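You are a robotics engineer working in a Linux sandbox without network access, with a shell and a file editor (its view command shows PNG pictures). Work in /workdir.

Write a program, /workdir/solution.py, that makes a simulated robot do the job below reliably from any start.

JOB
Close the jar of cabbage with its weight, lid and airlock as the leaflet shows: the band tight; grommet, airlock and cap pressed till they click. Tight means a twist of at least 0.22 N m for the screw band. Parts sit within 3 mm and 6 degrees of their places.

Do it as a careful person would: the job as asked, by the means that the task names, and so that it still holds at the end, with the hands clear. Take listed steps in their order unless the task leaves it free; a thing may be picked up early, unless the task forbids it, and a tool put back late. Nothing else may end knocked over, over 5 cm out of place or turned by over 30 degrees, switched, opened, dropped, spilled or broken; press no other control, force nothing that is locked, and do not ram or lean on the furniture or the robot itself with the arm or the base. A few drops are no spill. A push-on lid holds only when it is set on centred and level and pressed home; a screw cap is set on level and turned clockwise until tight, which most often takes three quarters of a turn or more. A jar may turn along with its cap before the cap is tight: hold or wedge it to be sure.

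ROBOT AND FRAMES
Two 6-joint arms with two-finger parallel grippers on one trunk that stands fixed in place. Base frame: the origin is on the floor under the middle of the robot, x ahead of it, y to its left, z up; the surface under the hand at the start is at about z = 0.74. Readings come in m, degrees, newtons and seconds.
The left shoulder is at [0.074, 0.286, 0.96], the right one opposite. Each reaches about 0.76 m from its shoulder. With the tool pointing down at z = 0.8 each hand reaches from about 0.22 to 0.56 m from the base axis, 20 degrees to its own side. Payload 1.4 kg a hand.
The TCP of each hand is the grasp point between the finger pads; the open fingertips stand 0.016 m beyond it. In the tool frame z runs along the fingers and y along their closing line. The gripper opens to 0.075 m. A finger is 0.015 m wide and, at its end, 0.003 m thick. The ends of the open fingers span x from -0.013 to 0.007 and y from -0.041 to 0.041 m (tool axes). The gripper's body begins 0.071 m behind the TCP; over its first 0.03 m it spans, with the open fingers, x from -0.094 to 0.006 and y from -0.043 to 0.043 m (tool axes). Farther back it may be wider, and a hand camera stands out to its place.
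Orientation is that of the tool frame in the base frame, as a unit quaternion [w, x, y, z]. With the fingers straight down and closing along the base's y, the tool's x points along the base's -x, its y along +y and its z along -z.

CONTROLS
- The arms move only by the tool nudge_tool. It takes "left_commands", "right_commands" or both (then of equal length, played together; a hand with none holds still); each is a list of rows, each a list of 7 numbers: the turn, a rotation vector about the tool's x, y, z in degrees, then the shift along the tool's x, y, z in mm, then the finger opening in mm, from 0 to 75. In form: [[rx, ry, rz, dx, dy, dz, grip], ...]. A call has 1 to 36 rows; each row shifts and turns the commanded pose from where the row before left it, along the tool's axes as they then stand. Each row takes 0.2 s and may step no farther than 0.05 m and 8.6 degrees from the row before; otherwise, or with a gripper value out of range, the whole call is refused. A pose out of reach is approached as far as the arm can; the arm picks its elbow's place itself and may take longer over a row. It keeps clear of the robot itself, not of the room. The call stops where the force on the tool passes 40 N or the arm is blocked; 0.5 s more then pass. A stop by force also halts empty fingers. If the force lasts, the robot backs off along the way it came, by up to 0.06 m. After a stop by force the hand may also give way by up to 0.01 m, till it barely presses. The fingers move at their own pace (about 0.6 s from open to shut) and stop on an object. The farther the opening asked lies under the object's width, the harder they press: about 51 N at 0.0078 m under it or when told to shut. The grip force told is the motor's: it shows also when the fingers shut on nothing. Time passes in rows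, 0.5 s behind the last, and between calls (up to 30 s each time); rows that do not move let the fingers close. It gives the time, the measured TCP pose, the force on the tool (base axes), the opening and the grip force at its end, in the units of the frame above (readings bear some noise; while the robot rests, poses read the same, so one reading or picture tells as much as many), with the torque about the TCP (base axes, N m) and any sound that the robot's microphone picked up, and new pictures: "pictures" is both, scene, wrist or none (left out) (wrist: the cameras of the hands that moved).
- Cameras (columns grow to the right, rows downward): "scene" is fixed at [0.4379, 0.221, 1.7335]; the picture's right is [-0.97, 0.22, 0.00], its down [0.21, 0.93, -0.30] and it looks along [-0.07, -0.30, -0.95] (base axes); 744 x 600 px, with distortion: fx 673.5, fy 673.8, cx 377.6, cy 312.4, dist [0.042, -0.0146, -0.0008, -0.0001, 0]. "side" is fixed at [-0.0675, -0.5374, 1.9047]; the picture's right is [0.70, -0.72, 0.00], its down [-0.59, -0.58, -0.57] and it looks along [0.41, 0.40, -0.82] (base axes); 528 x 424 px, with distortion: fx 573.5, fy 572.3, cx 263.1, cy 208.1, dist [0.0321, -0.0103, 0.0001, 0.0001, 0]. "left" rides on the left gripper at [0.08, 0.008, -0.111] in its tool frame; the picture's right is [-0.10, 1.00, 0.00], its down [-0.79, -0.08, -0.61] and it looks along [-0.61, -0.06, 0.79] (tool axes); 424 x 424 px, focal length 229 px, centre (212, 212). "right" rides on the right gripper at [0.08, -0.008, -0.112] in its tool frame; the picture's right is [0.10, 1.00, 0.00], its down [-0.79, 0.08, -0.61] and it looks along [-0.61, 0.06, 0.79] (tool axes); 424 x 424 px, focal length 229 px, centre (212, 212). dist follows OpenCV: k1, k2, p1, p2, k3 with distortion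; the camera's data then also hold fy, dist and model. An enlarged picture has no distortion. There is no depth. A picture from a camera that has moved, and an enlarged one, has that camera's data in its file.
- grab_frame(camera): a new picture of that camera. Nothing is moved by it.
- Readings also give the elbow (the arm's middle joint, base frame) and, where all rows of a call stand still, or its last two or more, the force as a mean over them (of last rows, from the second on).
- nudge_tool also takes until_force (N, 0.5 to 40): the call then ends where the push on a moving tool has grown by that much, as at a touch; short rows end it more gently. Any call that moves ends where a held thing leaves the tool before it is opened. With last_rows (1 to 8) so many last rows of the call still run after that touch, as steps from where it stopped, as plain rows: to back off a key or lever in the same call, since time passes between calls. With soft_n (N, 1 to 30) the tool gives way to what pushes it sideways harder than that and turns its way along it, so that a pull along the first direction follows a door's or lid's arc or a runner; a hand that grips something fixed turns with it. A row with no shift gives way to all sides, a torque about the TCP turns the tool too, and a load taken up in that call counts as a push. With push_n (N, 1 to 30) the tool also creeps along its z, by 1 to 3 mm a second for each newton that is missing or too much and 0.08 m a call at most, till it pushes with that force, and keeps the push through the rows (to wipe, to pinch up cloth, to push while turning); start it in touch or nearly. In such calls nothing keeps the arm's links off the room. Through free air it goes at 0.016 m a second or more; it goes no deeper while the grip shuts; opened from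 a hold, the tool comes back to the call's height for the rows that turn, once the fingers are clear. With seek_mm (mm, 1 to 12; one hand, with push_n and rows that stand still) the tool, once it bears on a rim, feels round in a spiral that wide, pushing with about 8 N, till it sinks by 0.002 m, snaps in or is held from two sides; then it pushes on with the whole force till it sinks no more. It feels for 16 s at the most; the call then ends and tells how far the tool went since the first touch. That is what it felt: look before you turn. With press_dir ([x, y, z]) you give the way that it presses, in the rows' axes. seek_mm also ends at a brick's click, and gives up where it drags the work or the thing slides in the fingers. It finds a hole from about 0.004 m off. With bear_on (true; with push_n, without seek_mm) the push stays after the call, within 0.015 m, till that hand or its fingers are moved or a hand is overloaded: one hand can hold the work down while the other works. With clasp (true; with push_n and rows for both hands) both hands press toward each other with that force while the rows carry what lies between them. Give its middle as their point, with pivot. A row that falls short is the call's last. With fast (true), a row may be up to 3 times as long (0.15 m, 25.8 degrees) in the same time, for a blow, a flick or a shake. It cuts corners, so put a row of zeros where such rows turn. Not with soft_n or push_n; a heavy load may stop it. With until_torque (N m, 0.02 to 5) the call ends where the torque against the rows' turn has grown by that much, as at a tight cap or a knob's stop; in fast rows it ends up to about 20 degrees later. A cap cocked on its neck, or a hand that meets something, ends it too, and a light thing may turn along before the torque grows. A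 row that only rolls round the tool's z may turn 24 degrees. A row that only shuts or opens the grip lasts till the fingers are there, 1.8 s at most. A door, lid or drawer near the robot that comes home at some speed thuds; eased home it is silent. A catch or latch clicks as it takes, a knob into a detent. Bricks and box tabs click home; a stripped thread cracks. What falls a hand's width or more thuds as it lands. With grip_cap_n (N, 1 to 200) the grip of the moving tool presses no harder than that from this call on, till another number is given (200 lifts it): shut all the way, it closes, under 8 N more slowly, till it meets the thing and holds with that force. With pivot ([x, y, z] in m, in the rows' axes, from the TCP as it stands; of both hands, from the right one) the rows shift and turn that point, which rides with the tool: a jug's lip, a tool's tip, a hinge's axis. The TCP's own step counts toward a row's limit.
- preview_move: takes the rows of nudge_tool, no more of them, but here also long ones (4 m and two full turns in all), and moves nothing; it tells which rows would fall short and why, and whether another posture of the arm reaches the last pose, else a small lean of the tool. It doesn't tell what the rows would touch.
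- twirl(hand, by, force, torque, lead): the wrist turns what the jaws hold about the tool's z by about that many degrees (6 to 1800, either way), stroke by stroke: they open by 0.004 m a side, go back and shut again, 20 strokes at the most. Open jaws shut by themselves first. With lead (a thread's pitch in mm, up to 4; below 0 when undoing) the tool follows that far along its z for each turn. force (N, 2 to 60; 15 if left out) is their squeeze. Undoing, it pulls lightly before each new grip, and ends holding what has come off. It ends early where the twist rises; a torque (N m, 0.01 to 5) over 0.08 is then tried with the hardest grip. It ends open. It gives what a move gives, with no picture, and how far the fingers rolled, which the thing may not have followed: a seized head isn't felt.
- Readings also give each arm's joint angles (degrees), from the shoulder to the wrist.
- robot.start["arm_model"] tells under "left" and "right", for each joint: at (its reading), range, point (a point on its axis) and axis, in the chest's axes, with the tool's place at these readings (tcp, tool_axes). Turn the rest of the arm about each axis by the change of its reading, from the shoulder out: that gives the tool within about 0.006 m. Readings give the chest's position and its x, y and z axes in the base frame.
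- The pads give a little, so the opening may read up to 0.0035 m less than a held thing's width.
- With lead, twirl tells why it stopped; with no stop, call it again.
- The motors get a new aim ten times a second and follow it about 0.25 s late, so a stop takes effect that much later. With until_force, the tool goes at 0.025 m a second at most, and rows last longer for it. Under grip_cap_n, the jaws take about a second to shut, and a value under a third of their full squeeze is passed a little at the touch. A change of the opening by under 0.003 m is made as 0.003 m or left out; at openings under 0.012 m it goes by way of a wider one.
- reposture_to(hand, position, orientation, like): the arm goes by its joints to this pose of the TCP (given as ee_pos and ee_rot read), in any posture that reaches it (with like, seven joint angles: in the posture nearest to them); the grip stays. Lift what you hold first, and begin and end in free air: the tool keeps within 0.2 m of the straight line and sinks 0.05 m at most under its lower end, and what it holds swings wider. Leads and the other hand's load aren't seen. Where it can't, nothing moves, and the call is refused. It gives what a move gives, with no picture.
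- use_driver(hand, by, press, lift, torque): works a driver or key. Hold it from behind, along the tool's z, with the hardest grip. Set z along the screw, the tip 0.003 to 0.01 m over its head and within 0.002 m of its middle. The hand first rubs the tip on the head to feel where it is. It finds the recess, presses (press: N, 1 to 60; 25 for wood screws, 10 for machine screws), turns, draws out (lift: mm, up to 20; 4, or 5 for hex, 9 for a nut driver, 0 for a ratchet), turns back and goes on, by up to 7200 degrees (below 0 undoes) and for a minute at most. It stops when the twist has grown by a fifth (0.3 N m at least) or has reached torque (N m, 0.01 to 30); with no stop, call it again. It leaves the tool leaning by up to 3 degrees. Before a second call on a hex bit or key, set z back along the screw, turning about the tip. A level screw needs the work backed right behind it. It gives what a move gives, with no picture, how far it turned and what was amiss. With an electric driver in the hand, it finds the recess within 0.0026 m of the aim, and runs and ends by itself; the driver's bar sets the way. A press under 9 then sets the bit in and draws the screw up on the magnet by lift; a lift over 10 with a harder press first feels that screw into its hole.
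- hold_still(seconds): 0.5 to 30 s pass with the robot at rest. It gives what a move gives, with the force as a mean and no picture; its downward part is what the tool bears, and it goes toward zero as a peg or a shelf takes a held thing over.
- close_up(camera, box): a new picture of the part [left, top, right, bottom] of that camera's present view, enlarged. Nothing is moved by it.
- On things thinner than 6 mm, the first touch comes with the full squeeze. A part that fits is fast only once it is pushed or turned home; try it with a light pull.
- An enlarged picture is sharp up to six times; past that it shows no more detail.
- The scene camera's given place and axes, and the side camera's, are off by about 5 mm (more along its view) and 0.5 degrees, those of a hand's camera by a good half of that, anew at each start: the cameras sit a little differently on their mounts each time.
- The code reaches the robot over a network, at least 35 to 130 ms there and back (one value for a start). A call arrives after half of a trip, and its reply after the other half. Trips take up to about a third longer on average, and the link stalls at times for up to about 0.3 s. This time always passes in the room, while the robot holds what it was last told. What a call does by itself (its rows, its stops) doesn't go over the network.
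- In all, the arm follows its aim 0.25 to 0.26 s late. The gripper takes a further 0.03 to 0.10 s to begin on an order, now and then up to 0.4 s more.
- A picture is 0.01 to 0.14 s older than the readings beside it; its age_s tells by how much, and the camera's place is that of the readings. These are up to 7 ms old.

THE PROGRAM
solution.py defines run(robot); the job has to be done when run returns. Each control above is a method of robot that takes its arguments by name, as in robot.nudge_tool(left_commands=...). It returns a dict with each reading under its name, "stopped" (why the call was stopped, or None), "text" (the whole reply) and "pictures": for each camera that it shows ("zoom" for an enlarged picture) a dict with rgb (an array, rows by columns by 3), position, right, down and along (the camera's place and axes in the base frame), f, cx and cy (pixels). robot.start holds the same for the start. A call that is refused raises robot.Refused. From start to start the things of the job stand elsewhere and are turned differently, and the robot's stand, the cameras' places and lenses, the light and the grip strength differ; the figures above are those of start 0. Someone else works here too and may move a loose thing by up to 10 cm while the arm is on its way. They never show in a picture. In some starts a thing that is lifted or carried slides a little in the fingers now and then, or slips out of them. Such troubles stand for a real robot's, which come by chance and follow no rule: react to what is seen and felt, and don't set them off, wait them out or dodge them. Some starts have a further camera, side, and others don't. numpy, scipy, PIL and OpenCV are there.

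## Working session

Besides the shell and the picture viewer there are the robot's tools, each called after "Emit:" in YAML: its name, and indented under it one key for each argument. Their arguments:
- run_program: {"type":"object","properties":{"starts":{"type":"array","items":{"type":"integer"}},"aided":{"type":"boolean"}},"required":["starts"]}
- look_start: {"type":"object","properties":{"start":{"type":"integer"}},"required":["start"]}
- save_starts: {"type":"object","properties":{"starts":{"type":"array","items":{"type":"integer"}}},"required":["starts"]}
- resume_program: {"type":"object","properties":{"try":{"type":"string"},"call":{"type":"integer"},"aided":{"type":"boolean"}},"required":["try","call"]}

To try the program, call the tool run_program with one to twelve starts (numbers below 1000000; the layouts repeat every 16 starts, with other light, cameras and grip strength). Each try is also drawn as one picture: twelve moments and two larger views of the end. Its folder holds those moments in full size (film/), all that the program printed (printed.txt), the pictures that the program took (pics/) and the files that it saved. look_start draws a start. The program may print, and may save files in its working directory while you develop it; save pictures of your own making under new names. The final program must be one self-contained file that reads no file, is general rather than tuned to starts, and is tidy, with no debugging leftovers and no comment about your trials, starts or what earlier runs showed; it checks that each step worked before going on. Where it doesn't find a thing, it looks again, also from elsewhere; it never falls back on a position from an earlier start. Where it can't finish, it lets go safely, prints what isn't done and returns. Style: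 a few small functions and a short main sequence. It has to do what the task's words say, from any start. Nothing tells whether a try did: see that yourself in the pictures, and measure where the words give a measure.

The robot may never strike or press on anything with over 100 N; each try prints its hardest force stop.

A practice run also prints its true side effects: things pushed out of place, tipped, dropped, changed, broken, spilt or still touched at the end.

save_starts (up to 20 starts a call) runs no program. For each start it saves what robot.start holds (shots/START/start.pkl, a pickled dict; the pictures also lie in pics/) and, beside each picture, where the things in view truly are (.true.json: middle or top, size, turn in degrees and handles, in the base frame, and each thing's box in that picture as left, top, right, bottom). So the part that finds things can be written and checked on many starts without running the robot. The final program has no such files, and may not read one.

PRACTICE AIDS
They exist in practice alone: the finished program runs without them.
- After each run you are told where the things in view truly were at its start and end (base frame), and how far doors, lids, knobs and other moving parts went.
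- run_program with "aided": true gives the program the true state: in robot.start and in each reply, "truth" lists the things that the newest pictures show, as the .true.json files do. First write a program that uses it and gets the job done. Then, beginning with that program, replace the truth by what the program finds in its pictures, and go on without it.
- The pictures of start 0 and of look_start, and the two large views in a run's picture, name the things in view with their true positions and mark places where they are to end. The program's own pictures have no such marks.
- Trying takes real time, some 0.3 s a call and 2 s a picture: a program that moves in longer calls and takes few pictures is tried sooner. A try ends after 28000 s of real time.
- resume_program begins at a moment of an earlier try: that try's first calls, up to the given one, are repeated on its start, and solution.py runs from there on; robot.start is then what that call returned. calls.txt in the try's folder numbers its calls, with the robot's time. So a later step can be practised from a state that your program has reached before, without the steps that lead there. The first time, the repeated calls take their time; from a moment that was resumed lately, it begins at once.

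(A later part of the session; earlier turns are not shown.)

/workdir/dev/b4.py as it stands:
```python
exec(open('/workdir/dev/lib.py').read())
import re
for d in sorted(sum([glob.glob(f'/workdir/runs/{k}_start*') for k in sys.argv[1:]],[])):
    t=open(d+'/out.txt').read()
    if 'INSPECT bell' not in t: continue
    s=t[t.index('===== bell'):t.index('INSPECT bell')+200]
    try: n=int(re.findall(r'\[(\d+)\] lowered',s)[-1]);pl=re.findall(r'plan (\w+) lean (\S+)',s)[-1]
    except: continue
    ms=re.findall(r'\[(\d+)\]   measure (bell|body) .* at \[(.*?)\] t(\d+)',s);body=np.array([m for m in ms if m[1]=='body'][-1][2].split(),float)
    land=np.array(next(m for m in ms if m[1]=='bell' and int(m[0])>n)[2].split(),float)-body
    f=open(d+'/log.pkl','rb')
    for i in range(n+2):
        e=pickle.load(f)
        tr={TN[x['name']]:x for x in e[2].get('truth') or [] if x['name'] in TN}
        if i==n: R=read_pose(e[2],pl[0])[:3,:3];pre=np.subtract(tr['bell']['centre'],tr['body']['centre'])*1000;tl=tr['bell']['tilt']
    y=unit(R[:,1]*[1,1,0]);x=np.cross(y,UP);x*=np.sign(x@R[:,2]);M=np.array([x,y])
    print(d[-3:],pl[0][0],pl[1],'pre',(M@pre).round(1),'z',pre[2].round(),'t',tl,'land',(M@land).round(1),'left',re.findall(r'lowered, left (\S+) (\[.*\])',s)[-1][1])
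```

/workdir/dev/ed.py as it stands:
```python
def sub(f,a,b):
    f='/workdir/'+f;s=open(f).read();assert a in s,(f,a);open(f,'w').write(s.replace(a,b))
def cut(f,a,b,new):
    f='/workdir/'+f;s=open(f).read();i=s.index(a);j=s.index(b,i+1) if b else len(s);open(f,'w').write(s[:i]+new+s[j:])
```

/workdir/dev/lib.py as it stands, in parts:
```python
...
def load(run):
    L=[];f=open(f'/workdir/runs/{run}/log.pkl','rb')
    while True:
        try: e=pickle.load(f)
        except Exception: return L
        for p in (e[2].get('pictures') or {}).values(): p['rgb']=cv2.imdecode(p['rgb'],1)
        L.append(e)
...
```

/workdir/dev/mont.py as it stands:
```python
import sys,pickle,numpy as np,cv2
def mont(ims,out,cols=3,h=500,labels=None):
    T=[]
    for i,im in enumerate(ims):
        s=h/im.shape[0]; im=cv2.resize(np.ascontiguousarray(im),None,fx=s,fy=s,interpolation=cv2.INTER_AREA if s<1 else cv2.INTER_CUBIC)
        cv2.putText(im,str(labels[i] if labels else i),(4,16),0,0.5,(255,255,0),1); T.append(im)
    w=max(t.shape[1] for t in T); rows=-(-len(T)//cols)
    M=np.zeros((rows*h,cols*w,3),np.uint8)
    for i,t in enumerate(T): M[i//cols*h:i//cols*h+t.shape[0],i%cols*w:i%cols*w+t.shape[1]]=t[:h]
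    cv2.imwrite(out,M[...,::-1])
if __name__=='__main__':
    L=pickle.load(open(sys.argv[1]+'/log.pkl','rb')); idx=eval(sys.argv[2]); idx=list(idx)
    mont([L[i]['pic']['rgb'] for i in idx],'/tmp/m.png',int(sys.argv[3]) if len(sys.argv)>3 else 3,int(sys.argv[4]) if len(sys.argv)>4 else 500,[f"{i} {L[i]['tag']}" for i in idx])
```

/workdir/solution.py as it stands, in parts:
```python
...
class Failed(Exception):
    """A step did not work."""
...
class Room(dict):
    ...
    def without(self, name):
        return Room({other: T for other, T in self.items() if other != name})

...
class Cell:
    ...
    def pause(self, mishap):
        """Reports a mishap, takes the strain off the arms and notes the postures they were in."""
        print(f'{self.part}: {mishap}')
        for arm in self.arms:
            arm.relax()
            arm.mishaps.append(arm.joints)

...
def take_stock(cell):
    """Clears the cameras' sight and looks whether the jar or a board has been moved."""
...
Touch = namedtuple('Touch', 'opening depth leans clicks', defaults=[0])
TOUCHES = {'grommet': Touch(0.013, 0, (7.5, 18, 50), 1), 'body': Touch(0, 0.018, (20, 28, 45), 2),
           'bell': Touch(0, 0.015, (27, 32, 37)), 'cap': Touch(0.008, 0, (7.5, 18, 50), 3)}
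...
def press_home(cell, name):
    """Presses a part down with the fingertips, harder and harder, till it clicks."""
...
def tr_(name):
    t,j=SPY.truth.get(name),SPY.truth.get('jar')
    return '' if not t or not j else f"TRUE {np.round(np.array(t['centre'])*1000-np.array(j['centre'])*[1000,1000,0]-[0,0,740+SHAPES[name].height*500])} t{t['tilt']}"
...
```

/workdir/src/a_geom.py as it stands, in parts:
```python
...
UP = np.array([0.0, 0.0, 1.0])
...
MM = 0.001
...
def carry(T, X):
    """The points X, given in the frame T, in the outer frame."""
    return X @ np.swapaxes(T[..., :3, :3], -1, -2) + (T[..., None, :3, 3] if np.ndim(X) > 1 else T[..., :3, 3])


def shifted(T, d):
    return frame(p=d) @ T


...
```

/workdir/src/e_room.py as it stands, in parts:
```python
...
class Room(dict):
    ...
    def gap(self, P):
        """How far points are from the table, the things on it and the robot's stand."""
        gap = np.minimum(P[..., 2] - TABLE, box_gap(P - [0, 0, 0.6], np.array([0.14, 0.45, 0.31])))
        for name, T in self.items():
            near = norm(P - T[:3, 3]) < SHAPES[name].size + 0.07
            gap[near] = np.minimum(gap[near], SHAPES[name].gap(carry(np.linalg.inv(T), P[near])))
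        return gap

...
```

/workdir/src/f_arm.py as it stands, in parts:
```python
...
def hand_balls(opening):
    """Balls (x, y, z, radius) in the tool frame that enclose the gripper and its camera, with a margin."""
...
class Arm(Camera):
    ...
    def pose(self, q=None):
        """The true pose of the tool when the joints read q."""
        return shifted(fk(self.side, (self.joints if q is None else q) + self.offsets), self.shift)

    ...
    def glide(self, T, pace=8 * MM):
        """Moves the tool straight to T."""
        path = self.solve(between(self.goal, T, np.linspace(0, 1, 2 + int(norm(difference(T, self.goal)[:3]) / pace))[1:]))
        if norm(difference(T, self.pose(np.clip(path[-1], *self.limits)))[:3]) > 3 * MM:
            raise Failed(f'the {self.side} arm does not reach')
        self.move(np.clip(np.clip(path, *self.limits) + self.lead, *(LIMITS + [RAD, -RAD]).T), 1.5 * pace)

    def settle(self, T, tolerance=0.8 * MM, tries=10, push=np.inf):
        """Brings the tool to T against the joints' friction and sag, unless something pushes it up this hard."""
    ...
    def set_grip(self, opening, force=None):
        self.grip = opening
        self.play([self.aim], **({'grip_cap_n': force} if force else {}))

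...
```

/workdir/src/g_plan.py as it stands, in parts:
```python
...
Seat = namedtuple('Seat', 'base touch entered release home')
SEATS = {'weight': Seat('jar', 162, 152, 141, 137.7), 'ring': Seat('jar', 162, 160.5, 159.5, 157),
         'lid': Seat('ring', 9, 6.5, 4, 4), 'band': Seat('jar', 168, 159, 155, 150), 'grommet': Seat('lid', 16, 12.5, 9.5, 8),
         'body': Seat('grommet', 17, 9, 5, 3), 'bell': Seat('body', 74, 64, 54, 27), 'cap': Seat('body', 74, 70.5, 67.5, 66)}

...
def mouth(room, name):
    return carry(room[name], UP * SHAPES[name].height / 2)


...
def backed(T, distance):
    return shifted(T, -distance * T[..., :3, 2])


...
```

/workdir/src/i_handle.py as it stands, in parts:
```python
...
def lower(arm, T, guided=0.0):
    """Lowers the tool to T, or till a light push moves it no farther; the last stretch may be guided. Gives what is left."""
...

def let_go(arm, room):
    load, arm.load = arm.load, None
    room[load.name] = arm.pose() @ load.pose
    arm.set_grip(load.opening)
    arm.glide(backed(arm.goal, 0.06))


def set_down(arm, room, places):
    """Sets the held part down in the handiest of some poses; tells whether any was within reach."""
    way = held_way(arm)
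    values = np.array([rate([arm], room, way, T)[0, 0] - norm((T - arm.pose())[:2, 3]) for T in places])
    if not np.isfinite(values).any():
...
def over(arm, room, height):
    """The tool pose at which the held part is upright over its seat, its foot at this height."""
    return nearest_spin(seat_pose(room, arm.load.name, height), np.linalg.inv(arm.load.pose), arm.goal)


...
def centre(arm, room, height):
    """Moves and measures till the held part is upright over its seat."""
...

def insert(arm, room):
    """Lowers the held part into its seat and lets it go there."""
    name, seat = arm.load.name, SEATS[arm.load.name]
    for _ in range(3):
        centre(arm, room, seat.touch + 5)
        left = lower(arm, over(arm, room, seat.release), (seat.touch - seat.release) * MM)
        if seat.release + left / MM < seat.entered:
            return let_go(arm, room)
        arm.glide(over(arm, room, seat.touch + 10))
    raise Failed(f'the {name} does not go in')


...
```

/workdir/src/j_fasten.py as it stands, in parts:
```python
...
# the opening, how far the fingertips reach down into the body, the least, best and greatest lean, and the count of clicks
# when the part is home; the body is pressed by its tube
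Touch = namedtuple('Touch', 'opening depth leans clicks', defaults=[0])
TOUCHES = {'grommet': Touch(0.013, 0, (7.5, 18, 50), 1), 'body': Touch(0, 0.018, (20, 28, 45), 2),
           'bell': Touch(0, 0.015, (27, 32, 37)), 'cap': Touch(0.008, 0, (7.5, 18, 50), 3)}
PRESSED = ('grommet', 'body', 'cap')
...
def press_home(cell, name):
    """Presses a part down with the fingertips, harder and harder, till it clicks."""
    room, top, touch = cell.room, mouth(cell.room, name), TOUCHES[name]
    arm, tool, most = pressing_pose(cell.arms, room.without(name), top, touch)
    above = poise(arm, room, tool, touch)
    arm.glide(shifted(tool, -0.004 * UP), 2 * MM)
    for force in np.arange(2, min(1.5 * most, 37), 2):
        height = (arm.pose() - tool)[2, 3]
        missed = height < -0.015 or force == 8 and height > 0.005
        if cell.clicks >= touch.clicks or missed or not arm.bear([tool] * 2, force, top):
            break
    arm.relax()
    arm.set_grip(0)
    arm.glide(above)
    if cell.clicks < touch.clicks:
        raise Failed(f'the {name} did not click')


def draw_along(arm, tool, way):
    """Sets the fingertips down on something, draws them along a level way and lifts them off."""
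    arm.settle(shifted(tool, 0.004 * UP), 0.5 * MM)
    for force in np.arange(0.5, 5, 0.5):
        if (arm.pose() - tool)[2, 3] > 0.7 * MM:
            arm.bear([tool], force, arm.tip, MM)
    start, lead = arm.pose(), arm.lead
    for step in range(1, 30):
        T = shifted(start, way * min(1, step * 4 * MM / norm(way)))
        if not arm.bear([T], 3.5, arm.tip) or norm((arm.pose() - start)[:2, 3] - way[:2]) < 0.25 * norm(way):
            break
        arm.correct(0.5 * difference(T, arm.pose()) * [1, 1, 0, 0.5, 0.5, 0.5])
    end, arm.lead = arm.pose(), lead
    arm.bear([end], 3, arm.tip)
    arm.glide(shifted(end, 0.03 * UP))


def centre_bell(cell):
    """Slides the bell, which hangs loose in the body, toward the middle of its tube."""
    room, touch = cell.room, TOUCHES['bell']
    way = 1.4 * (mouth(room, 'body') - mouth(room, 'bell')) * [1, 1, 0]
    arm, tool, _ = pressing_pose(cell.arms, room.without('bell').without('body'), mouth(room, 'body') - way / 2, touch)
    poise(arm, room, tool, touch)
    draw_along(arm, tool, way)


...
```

```bash
cd /workdir; cat dev/lib.py | head -50; cat > dev/g1.py <<'E'
exec(open('/workdir/dev/lib.py').read())
# how far short of the asked opening do the fingers end when opened from a hold
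for d in sorted(sum([glob.glob(f'/workdir/runs/{k}_start*') for k in sys.argv[1:]],[])):
    f=open(d+'/log.pkl','rb');prev={};out=[];i=0
    while True:
        try: name,kw,r=pickle.load(f)
        except EOFError: break
        for s in ('left','right'):
            rows=kw.get(s+'_commands')
            if rows and s in prev and prev[s][1]>3 and prev[s][0]>0.002 and rows[-1][6]>prev[s][0]*1000+4: out.append(round(rows[-1][6]-r[s+'_width']*1000,1))
            if s+'_width' in r: prev[s]=(r[s+'_width'],r[s+'_grip_force'])
        i+=1
    print(d[-3:],out)
E
python3 dev/g1.py 047; python3 dev/b4.py 047
```

```text
import glob,pickle,sys,json,time,os
for _f in sorted(glob.glob('/workdir/src/*.py')): exec(compile(open(_f).read(),_f,'exec'))
sys.path.insert(0,'/workdir/dev')
from mont import mont
np.set_printoptions(precision=2,suppress=True,linewidth=200)
TN={'fermenting jar':'jar','clay weight':'weight','sealing ring':'ring','pierced lid':'lid','screw band':'band','rubber grommet':'grommet','airlock body':'body','float bell':'bell','airlock cap':'cap','lid board':'lid board','airlock board':'airlock board','airlock leaflet':'leaflet'}
def truth(n):
    t={}
    for k in (n%16,n%16+16):
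        for f in glob.glob(f'/workdir/shots/{k}/pics/*.true.json'):
            t.update({TN[x['name']]:x for x in json.load(open(f))['things'] if x['name'] in TN})
    return t
def overlay(v,items,crop=None,z=1,gamma=0.7):
    im=cv2.resize((255*(v.rgb/255.)**gamma).astype(np.uint8),None,fx=z,fy=z,interpolation=cv2.INTER_CUBIC)
    for sh,T in items:
        X,u,n,w,_=v.outline(sh,T)
        for p,k in zip((u+.5)*z-.5,w): cv2.circle(im,tuple(np.round(p*16).astype(int)),10,(0,255,0) if k>=1 else (255,0,255),-1,cv2.LINE_AA,4)
    if crop:
        sh,T=items[0];r=sh.size*v.scale(T[:3,3])*crop*z;c=v.pixel(T[:3,3])*z
        im=cv2.warpAffine(im,np.array([[1,0,int(r-c[0])],[0,1,int(r-c[1])]],float),(int(2*r),int(2*r)))
    return im
def grid(v,T,R,H,k=8,gamma=.7):
    a=T[:3,2];e=unit(np.cross(a,v.eye-T[:3,3]));r,h=np.meshgrid(np.arange(-R*k,R*k)/k,np.arange((H+5)*k,-5*k,-1)/k)
    u=v.pixel(T[:3,3]+(r[...,None]*e+(h[...,None]-H/2)*a)*MM).astype(np.float32)
    im=cv2.remap((255*(v.rgb/255)**gamma).astype(np.uint8),u,None,cv2.INTER_CUBIC)
    for hh in range(0,int(H)+5,5):
        y=int((H+5-hh)*k);cv2.putText(im,str(hh),(0,y+4),0,.4,(255,255,0))
        for rr in range(-int(R//5)*5,int(R),5): cv2.circle(im,(int((R+rr)*k),y),1,(255,0,0),-1)
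    return im
def sub(f,a,b):
    s=open(f).read();assert a in s,(f,a);open(f,'w').write(s.replace(a,b))
def dots(v,sh,T,crop=1.25,size=330,more=()):
    z=size/(2*crop*sh.size*v.scale(T[:3,3]));c=v.pixel(T[:3,3]);A=np.array([[z,0,size/2-c[0]*z],[0,z,size/2-c[1]*z]])
    im=cv2.warpAffine(np.clip(255*(v.rgb/255)**.8,0,255).astype(np.uint8),A,(size,size),flags=cv2.INTER_CUBIC)
    for sh,T in [(sh,T),*more]:
      X,u,n,w,_=v.outline(sh,T)
      if len(X)==0: continue
      sp=max(.13*sh.step*v.scale(T[:3,3]),1);o,s=v.crossings(u,n,int(2.5*sp)+2);m=(s*np.exp(-.5*(o/sp)**2)).max(1)
      for p,k in zip(u@A[:,:2].T+A[:,2],m): cv2.circle(im,tuple(np.round(p*16).astype(int)),20,(int(255*(1-k)),int(255*k),0),-1,cv2.LINE_AA,4)
    return im
def load(run):
    L=[];f=open(f'/workdir/runs/{run}/log.pkl','rb')
    while True:
        try: e=pickle.load(f)
        except Exception: return L
        for p in (e[2].get('pictures') or {}).values(): p['rgb']=cv2.imdecode(p['rgb'],1)
        L.append(e)
def shape_of(k): return SHAPES[k] if isinstance(k,str) else Stack([(shape_of(a),b) for a,b in k]) if isinstance(k,list) else Fingers(k)
def fits(run):
    L=load(run);out=[];f=open(f'/workdir/runs/{run}/fits.pkl','rb');sh=shape_of
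111 [0.3, 0.3, 0.2, -0.1, -0.5, 0.2, -0.3, 0.4, 0.2, 0.0, -0.1, 13.0, -0.2]
112 [0.4, 0.3, 0.1, 0.3, -0.2, -0.4, 0.3, -0.2, 0.0, -0.5, 0.1, 0.4, 0.3, 0.4]
113 [-0.1, -0.1, 0.2, 0.2, -0.2, 0.2, -0.5, -0.2, -0.5, 0.3, 0.0, 0.4, 0.0, 0.4]
114 [0.3, 0.1, 0.4, 0.0, 0.4, 0.2, 0.2, 0.4, 0.2, -0.1, 0.4, 0.4, 0.4, 0.1, -0.4]
115 [0.0, -0.2, 0.6, 0.0, 0.0, 0.4, 0.4, 0.0, 0.6, 0.0, 0.4, -0.2, 0.2]
116 [0.1, -0.5, -0.1, 0.4, -0.1, 0.2, 0.4, 0.4, -0.1, -0.2, -0.3, -0.1, 0.0, 0.0, -0.2]
117 [0.3, 0.2, 0.0, -0.4, 0.2, -0.4, -0.1, -0.1, -0.4, 0.3, 0.0, 0.1]
118 [0.1, -0.3, -0.1, 0.2, -0.5, 0.4, -0.3, 0.4, -0.3, -0.4, -0.3, 0.4, -0.3, 0.1, -0.2]
119 [0.3, 0.4, 0.1, 0.0, 0.4, -0.4, 0.0, -0.4, -0.4, -0.2, 0.6, -0.5, 0.1, -0.3, 0.2]
120 [0.2, 0.5, 0.0, 0.3, 0.1, -0.3, 0.3, -0.3, 0.1, -0.5, 0.1, -0.2, 0.3, -0.5, 13.0, 0.3]
121 [0.2, -0.3, -0.1, -0.5, 0.4, -0.2, -0.3, 0.4, 0.1, -0.4, 13.0, -0.3]
122 [0.2, 0.1, 0.1, -0.3, 0.0, 0.0, 0.4, -0.3, 0.2, -0.3, 0.5, 13.9, 0.4, 0.2]
111 r 24 pre [-0.9  0.4] z 31.0 t 1 land [-1.1 -1.5] left [-0.4 -0.3 -1.6 -0.   0.5 -0.6]
112 r 24 pre [-1.4 -0.4] z 31.0 t 2 land [-2.  -0.7] left [-0.4 -1.2 -1.7 -0.3  0.3 -0.3]
113 r 42 pre [-3.5 -0.7] z 30.0 t 2 land [-2.1 -1. ] left [-0.7 -0.8 -3.4 -0.2  0.4 -0.1]
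114 r 60 pre [-2.6 -1. ] z 30.0 t 4 land [2.2 0.9] left [-2.4 -0.8 -3.6 -0.5  1.   0.1]
115 r 24 pre [ 0.2 -1.4] z 34.0 t 1 land [ 0.9 -2.6] left [-0.1  0.1  0.8  0.3 -0.5 -0.1]
116 r 30 pre [ 1.8 -1. ] z 33.0 t 1 land [ 2.1 -2. ] left [0.4 1.4 0.2 0.1 0.2 0. ]
117 r 18 pre [-1.4 -0.2] z 32.0 t 1 land [-0.3 -0.4] left [-0.8 -0.5 -0.9 -0.3  0.4  0.3]
118 r 66 pre [-3.1 -1.8] z 31.0 t 1 land [-2.1 -1.2] left [-1.7 -1.8 -1.4 -0.3  0.3 -0.1]
119 r 72 pre [0. 0.] z 33.0 t 5 land [0.9 1.4] left [ 1.2 -1.7 -1.5 -0.5  0.3 -0. ]
120 r 36 pre [-3.1  0.8] z 28.0 t 1 land [-1.3 -1.6] left [-1.9 -1.3 -5.9 -0.3  0.8  0. ]
121 r 24 pre [0. 0.] z 31.0 t 1 land [-1.9 -0.8] left [-0.6 -0.7 -1.4 -0.6  0.8  0.2]
122 r 42 pre [ 129.8 -156.7] z 212.0 t 2 land [-1.4 -0.9] left [ -0.    0.4 -12.4  -0.7   0.8   0.3]
```

```bash
cd /workdir; for r in 122 120 113; do n=$(sed -n '/===== bell/,$p' runs/047_start$r/out.txt | grep -m3 'lowered' | sed 's/.*\[\([0-9]*\)\] lowered.*/\1/' | tr '\n' ' '); echo $r $n; for k in $n; do awk -v k=$k '$1<=k && $1>k-14 && $2=="lower"' runs/047_start$r/bear.txt | cut -c1-110; echo; done | tail -32; done
```

```text
122 771 801 942
764 lower 0 True [-0.4 -2.5 21.6  0.4 -0.2 -0.1] [1.3, -0.8, 1.7] [0.0, 0.02, 0.0] 21.1 
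765 lower 0 True [-0.1 -2.4 21.2  0.1 -0.5 -0.2] [0.8, -1.3, 3.3] [0.02, 0.08, 0.0] 21.1 
766 lower 1 True [ 0.  -2.1 21.  -0.4 -0.3 -0.4] [-0.1, -1.2, 4.3] [-0.05, 0.04, -0.04] 21.1 
767 lower 2 True [ 0.2 -1.7 20.7 -0.5 -0.2 -0.2] [0.6, -1.7, 3.7] [-0.03, 0.0, -0.02] 21.1 
768 lower 3 True [ 0.5 -1.9 20.6 -0.5 -0.2 -0.2] [0.5, -1.3, 5.3] [-0.06, 0.01, 0.01] 21.1 
769 lower 4 True [ 0.6 -1.5 20.3 -0.6 -0.3 -0.2] [1.8, -0.5, 7.1] [-0.05, 0.08, -0.03] 21.1 
770 lower 5 True [ 0.4 -1.4 20.1 -0.6 -0.1 -0.3] [1.1, -1.3, 6.9] [-0.06, 0.05, -0.02] 21.1 

791 lower 0 True [-1.1  0.2 20.4 -0.1  0.6  0. ] [1.4, -0.3, 0.4] [0.0, 0.01, -0.01] 21.1 
792 lower 0 True [-1.1 -0.1 16.1 -0.1  0.6  0. ] [2.0, -0.7, 0.6] [0.01, 0.01, -0.03] 21.1 
793 lower 0 True [-0.9  0.2 11.  -0.1  0.7  0. ] [1.1, -1.6, 1.4] [0.02, 0.0, 0.0] 21.1 
794 lower 0 True [-0.  -0.9  5.3 -0.3  0.4 -0. ] [3.0, -1.9, 1.7] [0.02, 0.01, 0.01] 21.1 
795 lower 0 True [ 0.1 -0.9  2.8 -0.4  0.   0.1] [1.0, -0.8, 1.2] [-0.02, 0.01, 0.03] 21.1 
796 lower 0 True [ 0.2 -0.9  2.5 -0.6 -0.   0. ] [1.2, -2.0, 2.1] [0.01, 0.02, 0.03] 21.1 
797 lower 1 True [-0.2 -1.   2.3 -0.6 -0.3  0. ] [1.7, -0.9, 2.7] [0.0, 0.0, 0.02] 21.1 
798 lower 2 True [-0.5 -0.1  1.5 -0.6 -0.1  0. ] [-3.2, 1.0, 0.4] [-0.04, -0.05, -0.02] 21.1 
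799 lower 3 True [-1.  -0.7  1.2 -0.4 -0.1 -0.1] [-0.3, -0.4, 2.1] [-0.01, 0.01, 0.01] 21.1 
800 lower 4 True [-3.2  0.8 -0.7 -0.1  0.5 -0.1] [0.4, -0.6, 1.9] [0.02, -0.01, 0.0] 21.1 

938 lower 0 True [-1.4 -1.3  4.7 -0.1  0.  -0.1] [-1.8, 0.0, 1.3] [-0.03, 0.01, 0.02] 20.7 
939 lower 0 True [-2.  -1.4  0.6 -0.1  0.2 -0.1] [-1.5, -0.3, 1.3] [-0.01, -0.01, -0.01] 20.7 
940 lower 0 True [-1.5 -1.1  0.7 -0.1  0.3  0.2] [-0.1, -0.5, 1.6] [0.01, 0.01, -0.03] 20.7 
941 lower 1 True [-1.4 -0.7  0.5 -0.   0.5  0.3] [-0.1, -0.2, 3.7] [0.01, -0.02, -0.01] 20.7 

120 796 882
786 lower 0 True [-0.1 -0.1 22.8 -0.1  0.4  0.1] [1.3, 1.5, 0.6] [-0.02, 0.04, -0.02] 20.7 
787 lower 0 True [ 0.5  0.1 20.2 -0.1  0.4  0.1] [0.3, 0.3, 0.5] [-0.01, 0.01, -0.01] 20.7 
788 lower 0 True [ 0.1 -0.  17.  -0.   0.3 -0. ] [2.5, 2.1, -0.1] [0.02, 0.02, -0.02] 20.7 
789 lower 0 True [-0.9  0.1 13.6 -0.1  0.4  0.1] [-0.1, 0.1, 0.5] [-0.01, -0.01, 0.03] 20.7 
790 lower 0 True [-0.1 -0.   9.7 -0.1  0.4  0.1] [1.6, 1.4, 0.0] [-0.01, 0.01, -0.03] 20.7 
791 lower 0 True [-0.1 -0.   6.  -0.   0.3 -0. ] [2.4, 2.1, 0.6] [-0.02, 0.02, 0.01] 20.7 
792 lower 0 True [ 0.2 -0.2  2.8  0.   0.1 -0. ] [3.9, 1.3, 1.2] [-0.02, 0.04, -0.02] 20.7 
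793 lower 0 True [ 0.3  0.1  0.8  0.   0.1 -0. ] [2.6, 2.1, 0.8] [-0.07, 0.04, 0.0] 20.7 
794 lower 0 True [ 0.2  0.2  0.6  0.   0.1 -0. ] [1.8, 1.9, 0.5] [-0.01, 0.02, -0.04] 20.7 
795 lower 1 True [-1.8 -1.3 -5.4 -0.3  0.8  0. ] [1.7, 1.8, 2.1] [0.0, 0.03, -0.05] 20.7 

877 lower 0 True [ 0.1 -0.3  9.2 -0.2 -0.1 -0. ] [3.4, 1.8, 1.0] [-0.03, 0.04, 0.0] 39.7 
878 lower 0 True [ 0.1 -0.2  7.8 -0.3  0.  -0. ] [0.9, 1.0, 0.4] [-0.01, 0.0, -0.01] 39.7 
879 lower 0 True [-0.2 -0.5  4.5 -0.4  0.2 -0. ] [1.5, 0.8, 1.3] [0.02, 0.03, 0.02] 39.7 
880 lower 0 True [ 0.7 -0.5  1.  -0.3  0.2  0.1] [0.0, -0.3, -0.1] [-0.02, -0.02, -0.04] 39.7 
881 lower 0 True [ 0.4 -0.3  0.2 -0.3  0.2  0.1] [2.2, 0.9, 1.1] [-0.04, 0.04, 0.01] 39.7 

113 1282 1332 1381
1272 lower 0 True [-0.2 -0.4 26.1  0.1 -0.7 -0.2] [-1.8, -0.8, 0.1] [-0.01, -0.01, 0.02] 21.0 
1273 lower 1 True [-0.9 -1.9 21.6 -0.2  0.2 -0.2] [-0.3, -0.2, 0.9] [0.0, 0.0, 0.01] 21.0 
1274 lower 1 True [-0.3 -1.1 19.9 -0.1 -0.1 -0.2] [0.4, -0.1, 0.2] [-0.06, 0.02, 0.01] 21.0 
1275 lower 1 True [-0.3 -0.9 19.8 -0.2  0.1 -0.2] [-1.1, -0.1, 1.9] [-0.02, 0.05, -0.02] 21.0 
1276 lower 2 True [ 1.  -0.1 18.3 -0.  -0.3 -0.2] [-0.7, -1.1, 2.0] [0.0, 0.03, 0.02] 21.0 
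1277 lower 2 True [ 0.8  0.5 18.4  0.1 -0.4 -0.2] [-0.1, 0.5, 2.7] [0.02, 0.04, -0.01] 21.0 
1278 lower 3 True [ 1.2  0.5 17.7 -0.  -0.4 -0.2] [0.5, 1.0, 3.2] [-0.05, 0.05, 0.01] 21.0 
1279 lower 4 True [ 1.2  0.5 17.4 -0.  -0.4 -0.2] [1.1, 0.7, 4.8] [-0.04, 0.05, -0.01] 21.0 
1280 lower 5 True [ 2.5  1.7 16.1  0.1 -0.7 -0.2] [1.0, 0.5, 4.7] [-0.02, -0.01, 0.0] 21.0 
1281 lower 5 True [ 3.4  1.8 15.6  0.2 -0.9 -0.3] [2.0, 1.7, 4.3] [-0.03, 0.0, 0.02] 21.0 

1324 lower 0 True [ 0.5 -1.4 24.2 -0.5 -0.2  0.1] [1.7, 0.3, 0.7] [-0.02, 0.03, -0.02] 21.0 
1325 lower 1 True [-2.1 -1.6 20.2 -0.7  0.5  0.1] [1.2, 1.2, 1.5] [0.01, -0.01, -0.03] 21.0 
1326 lower 1 True [-1.6 -1.1 20.  -0.6  0.3  0. ] [0.2, -0.4, 1.8] [-0.03, 0.03, 0.01] 21.0 
1327 lower 2 True [-0.9 -0.6 18.9 -0.3 -0.1  0.1] [-0.5, -0.5, 2.0] [-0.07, -0.04, -0.01] 21.0 
1328 lower 2 True [-0.8 -0.9 19.  -0.3 -0.1  0.1] [0.5, -0.3, 3.1] [-0.09, 0.02, 0.02] 21.0 
1329 lower 3 True [-0.3 -1.7 18.6 -0.3 -0.1 -0. ] [-0.5, -0.7, 2.1] [0.04, -0.05, -0.01] 21.0 
1330 lower 4 True [-0.9 -0.8 18.  -0.4  0.   0.1] [0.7, -0.7, 3.9] [-0.05, -0.01, 0.0] 21.0 
1331 lower 5 True [-1.1 -0.2 17.7 -0.4  0.   0.1] [-0.1, -1.3, 4.7] [-0.04, 0.0, 0.03] 21.0 

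1375 lower 0 True [-2.4 -0.4 21.1 -0.3  0.2 -0.2] [-0.8, -0.3, 1.1] [0.0, 0.02, -0.03] 21.0 
1376 lower 0 True [-0.8  0.3 17.3 -0.3  0.2 -0.2] [-0.2, -0.3, -0.1] [-0.03, 0.0, 0.0] 21.0 
1377 lower 0 True [-1.   0.3 12.4 -0.4  0.4 -0.2] [-2.2, 0.3, 0.4] [-0.03, 0.05, -0.02] 21.0 
1378 lower 0 True [-0.6 -0.6  7.2 -0.3  0.4 -0. ] [0.2, 1.2, 1.1] [-0.02, 0.02, -0.04] 21.0 
1379 lower 0 True [-1.  -0.6  2.7 -0.3  0.4 -0.2] [-0.4, 0.7, 0.8] [0.01, 0.02, 0.0] 21.0 
1380 lower 0 True [-0.6 -0.6 -1.9 -0.3  0.4 -0.2] [-0.1, -0.3, 1.4] [-0.04, 0.04, -0.05] 21.0 
```

```bash
cd /workdir; python3 - <<'E'
exec(open('/workdir/dev/ed.py').read())
f='src/i_handle.py'
sub(f,'''def let_go(arm, room):
    load, arm.load = arm.load, None
    room[load.name] = arm.pose() @ load.pose
    arm.set_grip(load.opening)
    arm.glide(backed(arm.goal, 0.06))
''','''def let_go(arm, room):
    """Opens the fingers, a little higher up if they are hemmed in, and backs off."""
    load, grip = arm.load, arm.grip
    room[load.name], arm.load = arm.pose() @ load.pose, None
    arm.set_grip(load.opening)
    if arm.width < load.opening - 4 * MM:
        arm.set_grip(grip)
        arm.settle(shifted(arm.pose(), 0.008 * UP), 2 * MM)
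        arm.set_grip(load.opening)
    arm.glide(backed(arm.goal, 0.06))
''')
sub(f,'''def insert(arm, room):
    """Lowers the held part into its seat and lets it go there."""
    name, seat = arm.load.name, SEATS[arm.load.name]
    for _ in range(3):
        centre(arm, room, seat.touch + 5)
        left = lower(arm, over(arm, room, seat.release), (seat.touch - seat.release) * MM)
        if seat.release + left / MM < seat.entered:
            return let_go(arm, room)
''','''def lowest_release(arm, room):
    """The least height of the held part at which the open fingers keep well clear of the seat."""
    seat, hand = SEATS[arm.load.name], hand_balls(arm.load.opening)
    heights = np.arange(seat.release, seat.entered - 2)
    gaps = [(room.gap(carry(over(arm, room, height), hand[:, :3])) - hand[:, 3]).min() for height in heights]
    return heights[np.argmax(np.minimum(gaps, 4 * MM))]


def insert(arm, room):
    """Lowers the held part into its seat and lets it go there; the bell, which nothing guides, is centred once more."""
    name, seat = arm.load.name, SEATS[arm.load.name]
    for _ in range(3):
        centre(arm, room, seat.touch + 5)
        release = lowest_release(arm, room) if name == 'bell' else seat.release
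        left = lower(arm, over(arm, room, release), (seat.touch - release) * MM)
        if release + left / MM < seat.entered:
            if name == 'bell':
                centre(arm, room, release)
            return let_go(arm, room)
''')
sub('src/g_plan.py',"Seat('body', 74, 64, 54, 27)","Seat('body', 74, 69, 54, 27)")
f='src/j_fasten.py'
sub(f,"arm.settle(shifted(tool, 0.004 * UP), 0.5 * MM)","arm.settle(shifted(tool, 0.004 * UP), 0.5 * MM, 6, push=4)")
sub(f,"    arm.glide(shifted(end, 0.03 * UP))","    arm.settle(shifted(end, 0.03 * UP), 4 * MM)")
sub(f,"    arm.glide(above)\n","    arm.settle(above, 4 * MM)\n")
E
grep -n "seat.entered\|\.entered" src/*.py; sed -n '/===== bell/,$p' runs/047_start115/out.txt | grep -v 'register\|measure' | cut -c1-150 | head -40; awk '$1>735 && $1<765' runs/047_start115/bear.txt | cut -c1-120
```

```text
src/i_handle.py:65:    return aside < 3 * play and tilt < 6 * play and seat.home - 3 < height < min(seat.entered, seat.home + 9)
src/i_handle.py:232:    heights = np.arange(seat.release, seat.entered - 2)
src/i_handle.py:244:        if release + left / MM < seat.entered:
===== bell 625 cpu 152
  [629] jar 0.64 [-0.08 -0.07] [0.417, -0.061, 0.821] 147.0 0
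  [634] recognise bell 2 sh 0.78 ev 3.1 riv -0.1 t0 [ 0.51 -0.26]
  [634] located bell [  96.3 -194.8   -0.3] t0 TRUE [  94. -194.    0.] t0
  [634] plan right lean 24 w 22.0 [-2.58  0.   23.73] value 1.76 None
  [637] aim bell 0.77 [  98.9 -194.5   -2.9] t0 TRUE [  94. -194.    0.] t0
  [649] took bell width 20.8 12.5
  [691] lowered, left 0.2 [-0.1  0.1  0.8  0.3 -0.5 -0.1]
  [695] INSPECT bell [ 2.2 26.6  2.3] TRUE [  1.  -2. 199.] t1
  [695] pressing right lean 32 most 10
  [753]  pop
  [755] jar 0.61 [-0.13 -0.21] [0.417, -0.061, 0.821] 147.0 0
  [761] INSPECT bell [ 2.4 27.9  3.1] TRUE [ -2.   2. 201.] t3
  [761] pressing left lean 32 most 10
  [821] jar 0.65 [0.02 0.07] [0.417, -0.061, 0.821] 147.0 0
  [827] INSPECT bell [ 2.6 27.9  2.2] TRUE [ -2.   2. 201.] t3
  [827] pressing left lean 32 most 10
  [877] jar 0.63 [-0.   -0.15] [0.417, -0.061, 0.821] 147.0 0
  [883] INSPECT bell [ 2.6 28.   0.9] TRUE [ -2.   2. 201.] t0
  [883] pressing left lean 32 most 10
  [949] jar 0.65 [0.02 0.08] [0.417, -0.061, 0.821] 147.0 0
  [955] INSPECT bell [ 2.5 27.9  0.6] TRUE [ -2.   2. 201.] t0
  [955] pressing left lean 32 most 10
  [1034] jar 0.65 [ 0.02 -0.03] [0.417, -0.061, 0.821] 147.0 0
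  [1040] INSPECT bell [ 2.  27.7  0.4] TRUE [ -2.   1. 201.] t0
===== cap 1040 cpu 212
  [1044] jar 0.66 [-0.01  0.05] [0.417, -0.061, 0.821] 147.0 0
  [1049] recognise cap 2 sh 0.87 ev 2.4 riv 1.5 t50 [ 0.36 -0.32]
  [1052] recognise cap 3 sh 0.79 ev 3.5 riv 1.9 t49 [ 0.36 -0.32]
  [1052] located cap [ -60.9 -252.6   13.1] t49 TRUE [ -64. -251.   13.] t49
  [1052] plan right lean -18 w 41.0 [ 0.9   0.4  13.84] value 1.53 (array([ 0.32, -0.4 ,  0.75]), array([0., 0., 1.]))
  [1055] aim cap 0.75 [ -58.9 -252.8   13.6] t49 TRUE [ -64. -251.   13.] t49
  [1065] took cap width 40.4 12.6
  [1080] lowered, left 0.9 [-1.  -0.2  2.2 -0.1  0.4 -0.3]
  [1084] jar 0.66 [-0.  0.] [0.417, -0.061, 0.821] 147.0 0
  [1089] recognise cap 2 sh 0.74 ev 3.2 riv 2.0 t0 [ 0.32 -0.4 ]
  [1092] recognise cap 3 sh 0.89 ev 5.0 riv 3.2 t0 [ 0.32 -0.4 ]
  [1092] located cap [ -96.  -332.1   -0.1] t0 TRUE [ -99. -329.   -0.] t0
  [1092] plan right lean 24 w 41.0 [-1.25  0.56 13.94] value 2.07 None
  [1095] aim cap 0.91 [ -95.4 -332.5    1.4] t1 TRUE [ -99. -329.   -0.] t0
736 draw_along 1.0 True [ 0.7  0.2  6.4  0.2 -0.7 -0.1] [-0.5, 1.8, 14.2] [-0.08, -0.12, 0.01] 0.0 
737 draw_along 1.5 True [ 0.3  0.3  6.1  0.2 -0.8 -0.1] [-2.0, 1.1, 14.6] [-0.08, -0.17, 0.01] 0.0 
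738 draw_along 2.0 True [-0.   0.1  5.8  0.3 -0.7 -0.1] [-2.7, 1.0, 13.3] [-0.11, -0.17, 0.01] 0.0 
739 draw_along 2.5 True [-0.   0.1  5.7  0.2 -0.7 -0.1] [-2.4, 0.2, 13.9] [-0.1, -0.18, 0.01] 0.0 
740 draw_along 3.0 True [ 0.2  0.3  5.7  0.2 -0.8 -0.1] [-1.4, 1.0, 15.0] [-0.08, -0.18, -0.02] 0.0 
741 draw_along 3.5 True [ 0.1  0.3  5.7  0.3 -0.7 -0.1] [-1.3, 1.2, 16.0] [-0.07, -0.22, 0.0] 0.0 
742 draw_along 4.0 True [-0.3  0.3  5.2  0.3 -0.7 -0.1] [-2.8, 0.0, 14.7] [-0.08, -0.2, 0.04] 0.0 
743 draw_along 4.5 True [-0.3  0.2  5.1 -0.  -0.6 -0. ] [-2.1, -0.3, 15.2] [-0.06, -0.19, -0.03] 0.0 
744 draw_along 3.5 True [ 2.4 -1.6  0.1 -0.1 -0.9 -0.1] [-0.7, 0.7, 14.3] [-0.11, -0.17, 0.06] 0.0 
745 draw_along 3.5 True [ 2.4 -1.9 -0.1 -0.1 -0.8 -0.4] [-2.6, -1.0, 14.3] [-0.11, -0.19, 0.02] 0.0 
746 draw_along 3.5 True [ 2.2 -1.1  0.3 -0.1 -0.8 -0.3] [-1.7, -0.7, 14.7] [-0.1, -0.21, 0.04] 0.0 
747 draw_along 3.5 True [ 1.9 -0.3  0.5 -0.1 -0.9 -0.4] [-0.7, 0.5, 14.7] [-0.12, -0.15, 0.02] 0.0 
748 draw_along 3.5 True [ 1.7 -1.1  0.1 -0.3 -0.7 -0.4] [-0.9, -0.2, 13.3] [-0.11, -0.23, 0.03] 0.0 
749 draw_along 3.5 True [ 1.7 -1.   0.1 -0.3 -0.7 -0.5] [-0.7, -0.7, 13.7] [-0.09, -0.16, 0.01] 0.0 
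750 draw_along 3.5 True [ 0.7 -0.3  0.2 -0.3 -0.7 -0.4] [-0.6, -0.8, 13.2] [-0.09, -0.19, 0.03] 0.0 
751 draw_along 3 True [ 2.5 -1.5  0.2 -0.1 -0.5 -0.2] [-0.8, 1.7, 14.6] [-0.12, -0.18, 0.03] 0.0 
```

```bash
cd /workdir; cat dev/mk.sh; echo "047_start115 cap cap" > dev/resume.txt; dev/mk.sh; cat >> solution.py <<'E'

def install(cell,name):
    TOUCHES['body']=Touch(0,0.015,(27,32,37),2)
    for k in range(3):
        try:
            take_stock(cell);print('clicks',cell.clicks,[(n,tr_(n)) for n in ('grommet','body','bell')])
            if cell.clicks>=2: break
            press_home(cell,'body')
        except Failed as e: cell.pause(e)
    take_stock(cell);print('clicks',cell.clicks,[(n,tr_(n)) for n in ('grommet','body','bell')])
    raise Failed('end')
E
```

```text
#!/bin/bash
# usage: mk.sh probe.py  -> solution.py = src + probe + wrapper
cd /workdir; cat src/*.py $@ dev/wrap.py > solution.py; python3 -m py_compile solution.py
```

Emit:
resume_program:
  try: "047_start115"
  call: 1040
  aided: true

```text
start 115: the program ran to its end; ended at 1577 s after 17 calls; force stops 0; side effects: none; picture: runs/048_start115/film.png
truly, at the start (base frame, m): fermenting jar middle [0.417, -0.059, 0.821], turned 156.0 degrees; clay weight middle [0.401, 0.055, 0.768], turned -164.0 degrees; sealing ring middle [0.425, 0.173, 0.762], turned -88.0 degrees; pierced lid middle [0.336, 0.078, 0.766], turned -88.0 degrees; float bell middle [0.511, -0.255, 0.756], turned -114.0 degrees; screw band middle [0.309, 0.223, 0.762], turned 56.0 degrees; rubber grommet middle [0.412, -0.177, 0.748], turned 91.0 degrees; airlock body middle [0.535, -0.396, 0.757], turned 15.0 degrees; airlock cap middle [0.355, -0.312, 0.759], turned -153.0 degrees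; airlock board middle [0.43, -0.26, 0.749], turned -90.0 degrees; lid board middle [0.381, 0.126, 0.749], turned -88.0 degrees
truly, at the end (base frame, m): fermenting jar middle [0.417, -0.061, 0.821], turned 147.0 degrees; clay weight middle [0.417, -0.062, 0.888], turned 173.0 degrees; sealing ring middle [0.416, -0.061, 0.901], turned -129.0 degrees; pierced lid middle [0.416, -0.062, 0.909], turned -110.0 degrees; float bell middle [0.415, -0.06, 0.957], turned -88.0 degrees; screw band middle [0.417, -0.061, 0.9], turned 114.0 degrees; rubber grommet middle [0.416, -0.061, 0.919], turned 44.0 degrees; airlock body middle [0.416, -0.061, 0.951], turned 140.0 degrees; airlock cap middle [0.353, -0.312, 0.759], turned -149.0 degrees
```

```bash
cd /workdir; cat runs/048_start115/out.txt | cut -c1-220 | tail -30; cat dev/resume.txt; tail -15 solution.py
```

```text
  [1044] jar 0.66 [-0.    0.05] [0.417, -0.061, 0.821] 147.0 0
clicks 1 [('grommet', 'TRUE [ -1.   0. 170.] t0'), ('body', 'TRUE [ -1.   0. 174.] t0'), ('bell', 'TRUE [ -2.   1. 201.] t0')]
weight: no fingertip gets there
  [1048] jar 0.66 [-0.  0.] [0.417, -0.061, 0.821] 147.0 0
clicks 1 [('grommet', 'TRUE [ -1.   0. 170.] t0'), ('body', 'TRUE [ -1.   0. 174.] t0'), ('bell', 'TRUE [ -2.   1. 201.] t0')]
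weight: no fingertip gets there
  [1052] jar 0.66 [0. 0.] [0.417, -0.061, 0.821] 147.0 0
clicks 1 [('grommet', 'TRUE [ -1.   0. 170.] t0'), ('body', 'TRUE [ -1.   0. 174.] t0'), ('bell', 'TRUE [ -2.   1. 201.] t0')]
weight: no fingertip gets there
  [1056] jar 0.66 [-0.   -0.01] [0.417, -0.061, 0.821] 147.0 0
clicks 1 [('grommet', 'TRUE [ -1.   0. 170.] t0'), ('body', 'TRUE [ -1.   0. 174.] t0'), ('bell', 'TRUE [ -2.   1. 201.] t0')]
end; not done: weight, ring, lid, band, grommet, body, bell, cap
calls 1057 cpu 2
047_start115 cap cap
    Cell.__init__=_c
    _install=install
    def install(cell,name):
        if name in _parts if _parts else PARTS.index(name)>=PARTS.index(_part): _install(cell,name)

def install(cell,name):
    TOUCHES['body']=Touch(0,0.015,(27,32,37),2)
    for k in range(3):
        try:
            take_stock(cell);print('clicks',cell.clicks,[(n,tr_(n)) for n in ('grommet','body','bell')])
            if cell.clicks>=2: break
            press_home(cell,'body')
        except Failed as e: cell.pause(e)
    take_stock(cell);print('clicks',cell.clicks,[(n,tr_(n)) for n in ('grommet','body','bell')])
    raise Failed('end')
```

```bash
cd /workdir; cat >> solution.py <<'E'
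_pp=pressing_pose
def pressing_pose(arms,room,*a): return _pp(arms,room.without('bell'),*a)
E
```

```text
(no output)
```

Emit:
resume_program:
  try: "047_start115"
  call: 1040
  aided: true

```text
start 115: the program ran to its end; ended at 1622 s after 45 calls; force stops 0; side effects: none; picture: runs/049_start115/film.png
truly, at the start (base frame, m): fermenting jar middle [0.417, -0.059, 0.821], turned 156.0 degrees; clay weight middle [0.401, 0.055, 0.768], turned -164.0 degrees; sealing ring middle [0.425, 0.173, 0.762], turned -88.0 degrees; pierced lid middle [0.336, 0.078, 0.766], turned -88.0 degrees; float bell middle [0.511, -0.255, 0.756], turned -114.0 degrees; screw band middle [0.309, 0.223, 0.762], turned 56.0 degrees; rubber grommet middle [0.412, -0.177, 0.748], turned 91.0 degrees; airlock body middle [0.535, -0.396, 0.757], turned 15.0 degrees; airlock cap middle [0.355, -0.312, 0.759], turned -153.0 degrees; airlock board middle [0.43, -0.26, 0.749], turned -90.0 degrees; lid board middle [0.381, 0.126, 0.749], turned -88.0 degrees
truly, at the end (base frame, m): fermenting jar middle [0.417, -0.061, 0.821], turned 147.0 degrees; clay weight middle [0.417, -0.062, 0.888], turned 173.0 degrees; pierced lid middle [0.416, -0.062, 0.909], turned -110.0 degrees; float bell middle [0.415, -0.06, 0.955], turned -88.0 degrees; screw band middle [0.417, -0.061, 0.9], turned 114.0 degrees; rubber grommet middle [0.416, -0.062, 0.918], turned 44.0 degrees; airlock body middle [0.416, -0.062, 0.949], turned 140.0 degrees; airlock cap middle [0.353, -0.312, 0.759], turned -149.0 degrees
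```

```bash
cd /workdir; cat runs/049_start115/out.txt | cut -c1-220 | tail -30; cut -c1-120 runs/049_start115/bear.txt | head -24
```

```text
  [1044] jar 0.67 [-0.01  0.08] [0.417, -0.061, 0.821] 147.0 0
clicks 1 [('grommet', 'TRUE [ -1.   0. 170.] t0'), ('body', 'TRUE [ -1.   0. 174.] t0'), ('bell', 'TRUE [ -2.   1. 201.] t0')]
  [1045] pressing right lean 32 most 34
  [1051] register right 0.54 [-1.3  2.1  2.5] elbow 61
  [1061] register right 0.52 [ 0.6 -0.2 -0.7] elbow 67
  [1063] register right 0.52 [-0.  -0.  -0.1] elbow 67
  [1075]  snap
  [1082] jar 0.67 [ 0.01 -0.05] [0.417, -0.061, 0.821] 147.0 0
clicks 2 [('grommet', 'TRUE [ -1.  -1. 170.] t0'), ('body', 'TRUE [ -1.  -1. 172.] t0'), ('bell', 'TRUE [ -2.   1. 199.] t0')]
  [1084] jar 0.67 [0.   0.01] [0.417, -0.061, 0.821] 147.0 0
clicks 2 [('grommet', 'TRUE [ -1.  -1. 170.] t0'), ('body', 'TRUE [ -1.  -1. 172.] t0'), ('bell', 'TRUE [ -2.   1. 199.] t0')]
end; not done: weight, ring, lid, band, grommet, body, bell, cap
calls 1085 cpu 5
1068 press_home 2 True [-0.1  0.   1.3  0.2 -0.3 -0.2] [0.1, -0.7, 1.1] [0.03, -0.03, -0.01] 0.0 
1069 press_home 4 True [-1.1  0.1  0.8  0.1 -0.  -0.1] [1.1, -0.3, 1.4] [-0.01, -0.01, 0.02] 0.0 
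1070 press_home 6 True [-0.8  0.8  0.2  0.2 -0.3 -0. ] [1.6, 0.7, 6.1] [-0.04, -0.03, 0.01] 0.0 
1071 press_home 8 True [-1.3  0.1 -0.6  0.2 -0.3 -0. ] [0.0, -0.3, 4.9] [0.0, -0.02, -0.01] 0.0 
1072 press_home 10 True [-1.5  0.3 -1.   0.3 -0.4 -0. ] [-0.6, -1.1, 7.5] [0.0, -0.06, -0.01] 0.0 
1073 press_home 12 True [-1.6  0.8 -1.3  0.4 -0.3 -0. ] [0.4, 0.5, 11.0] [-0.06, 0.01, 0.0] 0.0 
1074 press_home 14 True [-1.  -0.5 -2.   0.4 -0.3 -0.1] [0.4, -0.1, 14.0] [-0.04, -0.01, -0.02] 0.0 
1075 press_home 16 True [-1.1 -0.5 -3.2  0.3 -0.2 -0.2] [-0.4, 0.0, 13.8] [-0.09, -0.06, -0.03] 0.0 snap
```

```bash
cd /workdir; rm dev/resume.txt; for d in runs/0[34]*; do grep -q ' pop' $d/out.txt 2>/dev/null && echo $d $(grep -E '=====| pop|snap' $d/out.txt | sed -e 's/===== \([a-z]*\) .*/\1/' | tr -d '\n' | tr -s ' ' | cut -c1-200); done
python3 - <<'E'
exec(open('/workdir/dev/ed.py').read())
f='src/j_fasten.py'
sub(f,"""# when the part is home; the body is pressed by its tube
""","""# when the part is home; the body is pressed by its tube, and through the bell if it comes loose later
""")
sub(f,"'bell': Touch(0, 0.015, (27, 32, 37)),","'bell': Touch(0, 0.015, (27, 32, 37), 2),")
sub(f,"""    room, top, touch = cell.room, mouth(cell.room, name), TOUCHES[name]
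    arm, tool, most = pressing_pose(cell.arms, room.without(name), top, touch)
""","""    room, touch, rim = cell.room, TOUCHES[name], 'body' if name == 'bell' else name
    top = mouth(room, rim)
    arm, tool, most = pressing_pose(cell.arms, room.without(name).without(rim), top, touch)
""")
sub(f,"""        centre_bell(cell)
        return False
""","""        centre_bell(cell)
        return False
    if name == 'bell' and cell.clicks < TOUCHES[name].clicks:
        press_home(cell, name)
        return False
""")
E
dev/mk.sh; sed -n '/^def work_on/,/^def free_hands/p' src/j_fasten.py
```

```text
runs/032_start65 weightringlidbandgrommet [818] snapbody [981] pop
runs/032_start68 weightringlidbandgrommet [625] snapbody [756] pop [896] snap, snapbellcap [1146] snap
runs/032_start72 weightringlidbandgrommet [751] snapbody [1011] pop
runs/041_start107 weightringlidbandgrommet [608] snapbody [728] snapbell [823] pop [824] snapcap [993] snap
runs/045_start108 body [670] snap [671] pop [673] snap
runs/047_start115 weightringlidbandgrommet [517] snapbody [613] snapbell [753] popcap [1178] snap
runs/047_start122 weightringlidbandgrommet [549] snapbody [677] snapbell [803] pop
def work_on(cell, name, goes_left):
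    """Takes a part as far toward its place as one go allows; tells whether it is home."""
    room, seat = cell.room, SEATS[name]
    look_for(cell, name)
    if not seated(room, name):
        move = plan(cell.arms, room, name)
        if move is None:
            drag(cell, name)
            return False
        take(room, name, move)
        if move.place is not None:
            set_down(move.arm, room, [move.place])
            return False
        deliver(cell, move.arm)
        inspect(cell, name, min(seat.release, seat.home + 5) if name in ('band', *PRESSED) else seat.home, 0.006)
    if not seated(room, name):
        raise Failed(f'the {name} sits askew')
    if name == 'bell' and goes_left > 3 and norm((mouth(room, 'bell') - mouth(room, 'body'))[:2]) > 2.3 * MM:
        centre_bell(cell)
        return False
    if name == 'bell' and cell.clicks < TOUCHES[name].clicks:
        press_home(cell, name)
        return False
    if name in ('band', *PRESSED):
        screw_band(cell) if name == 'band' else press_home(cell, name)
        take_stock(cell)
        gather(cell)
        inspect(cell, name, seat.home, 0.018)
        if not seated(room, name) or off_seat(room, name)[1] > seat.home + 2.5:
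            raise Failed(f'the {name} is not home')
    return True


def free_hands(cell):
```

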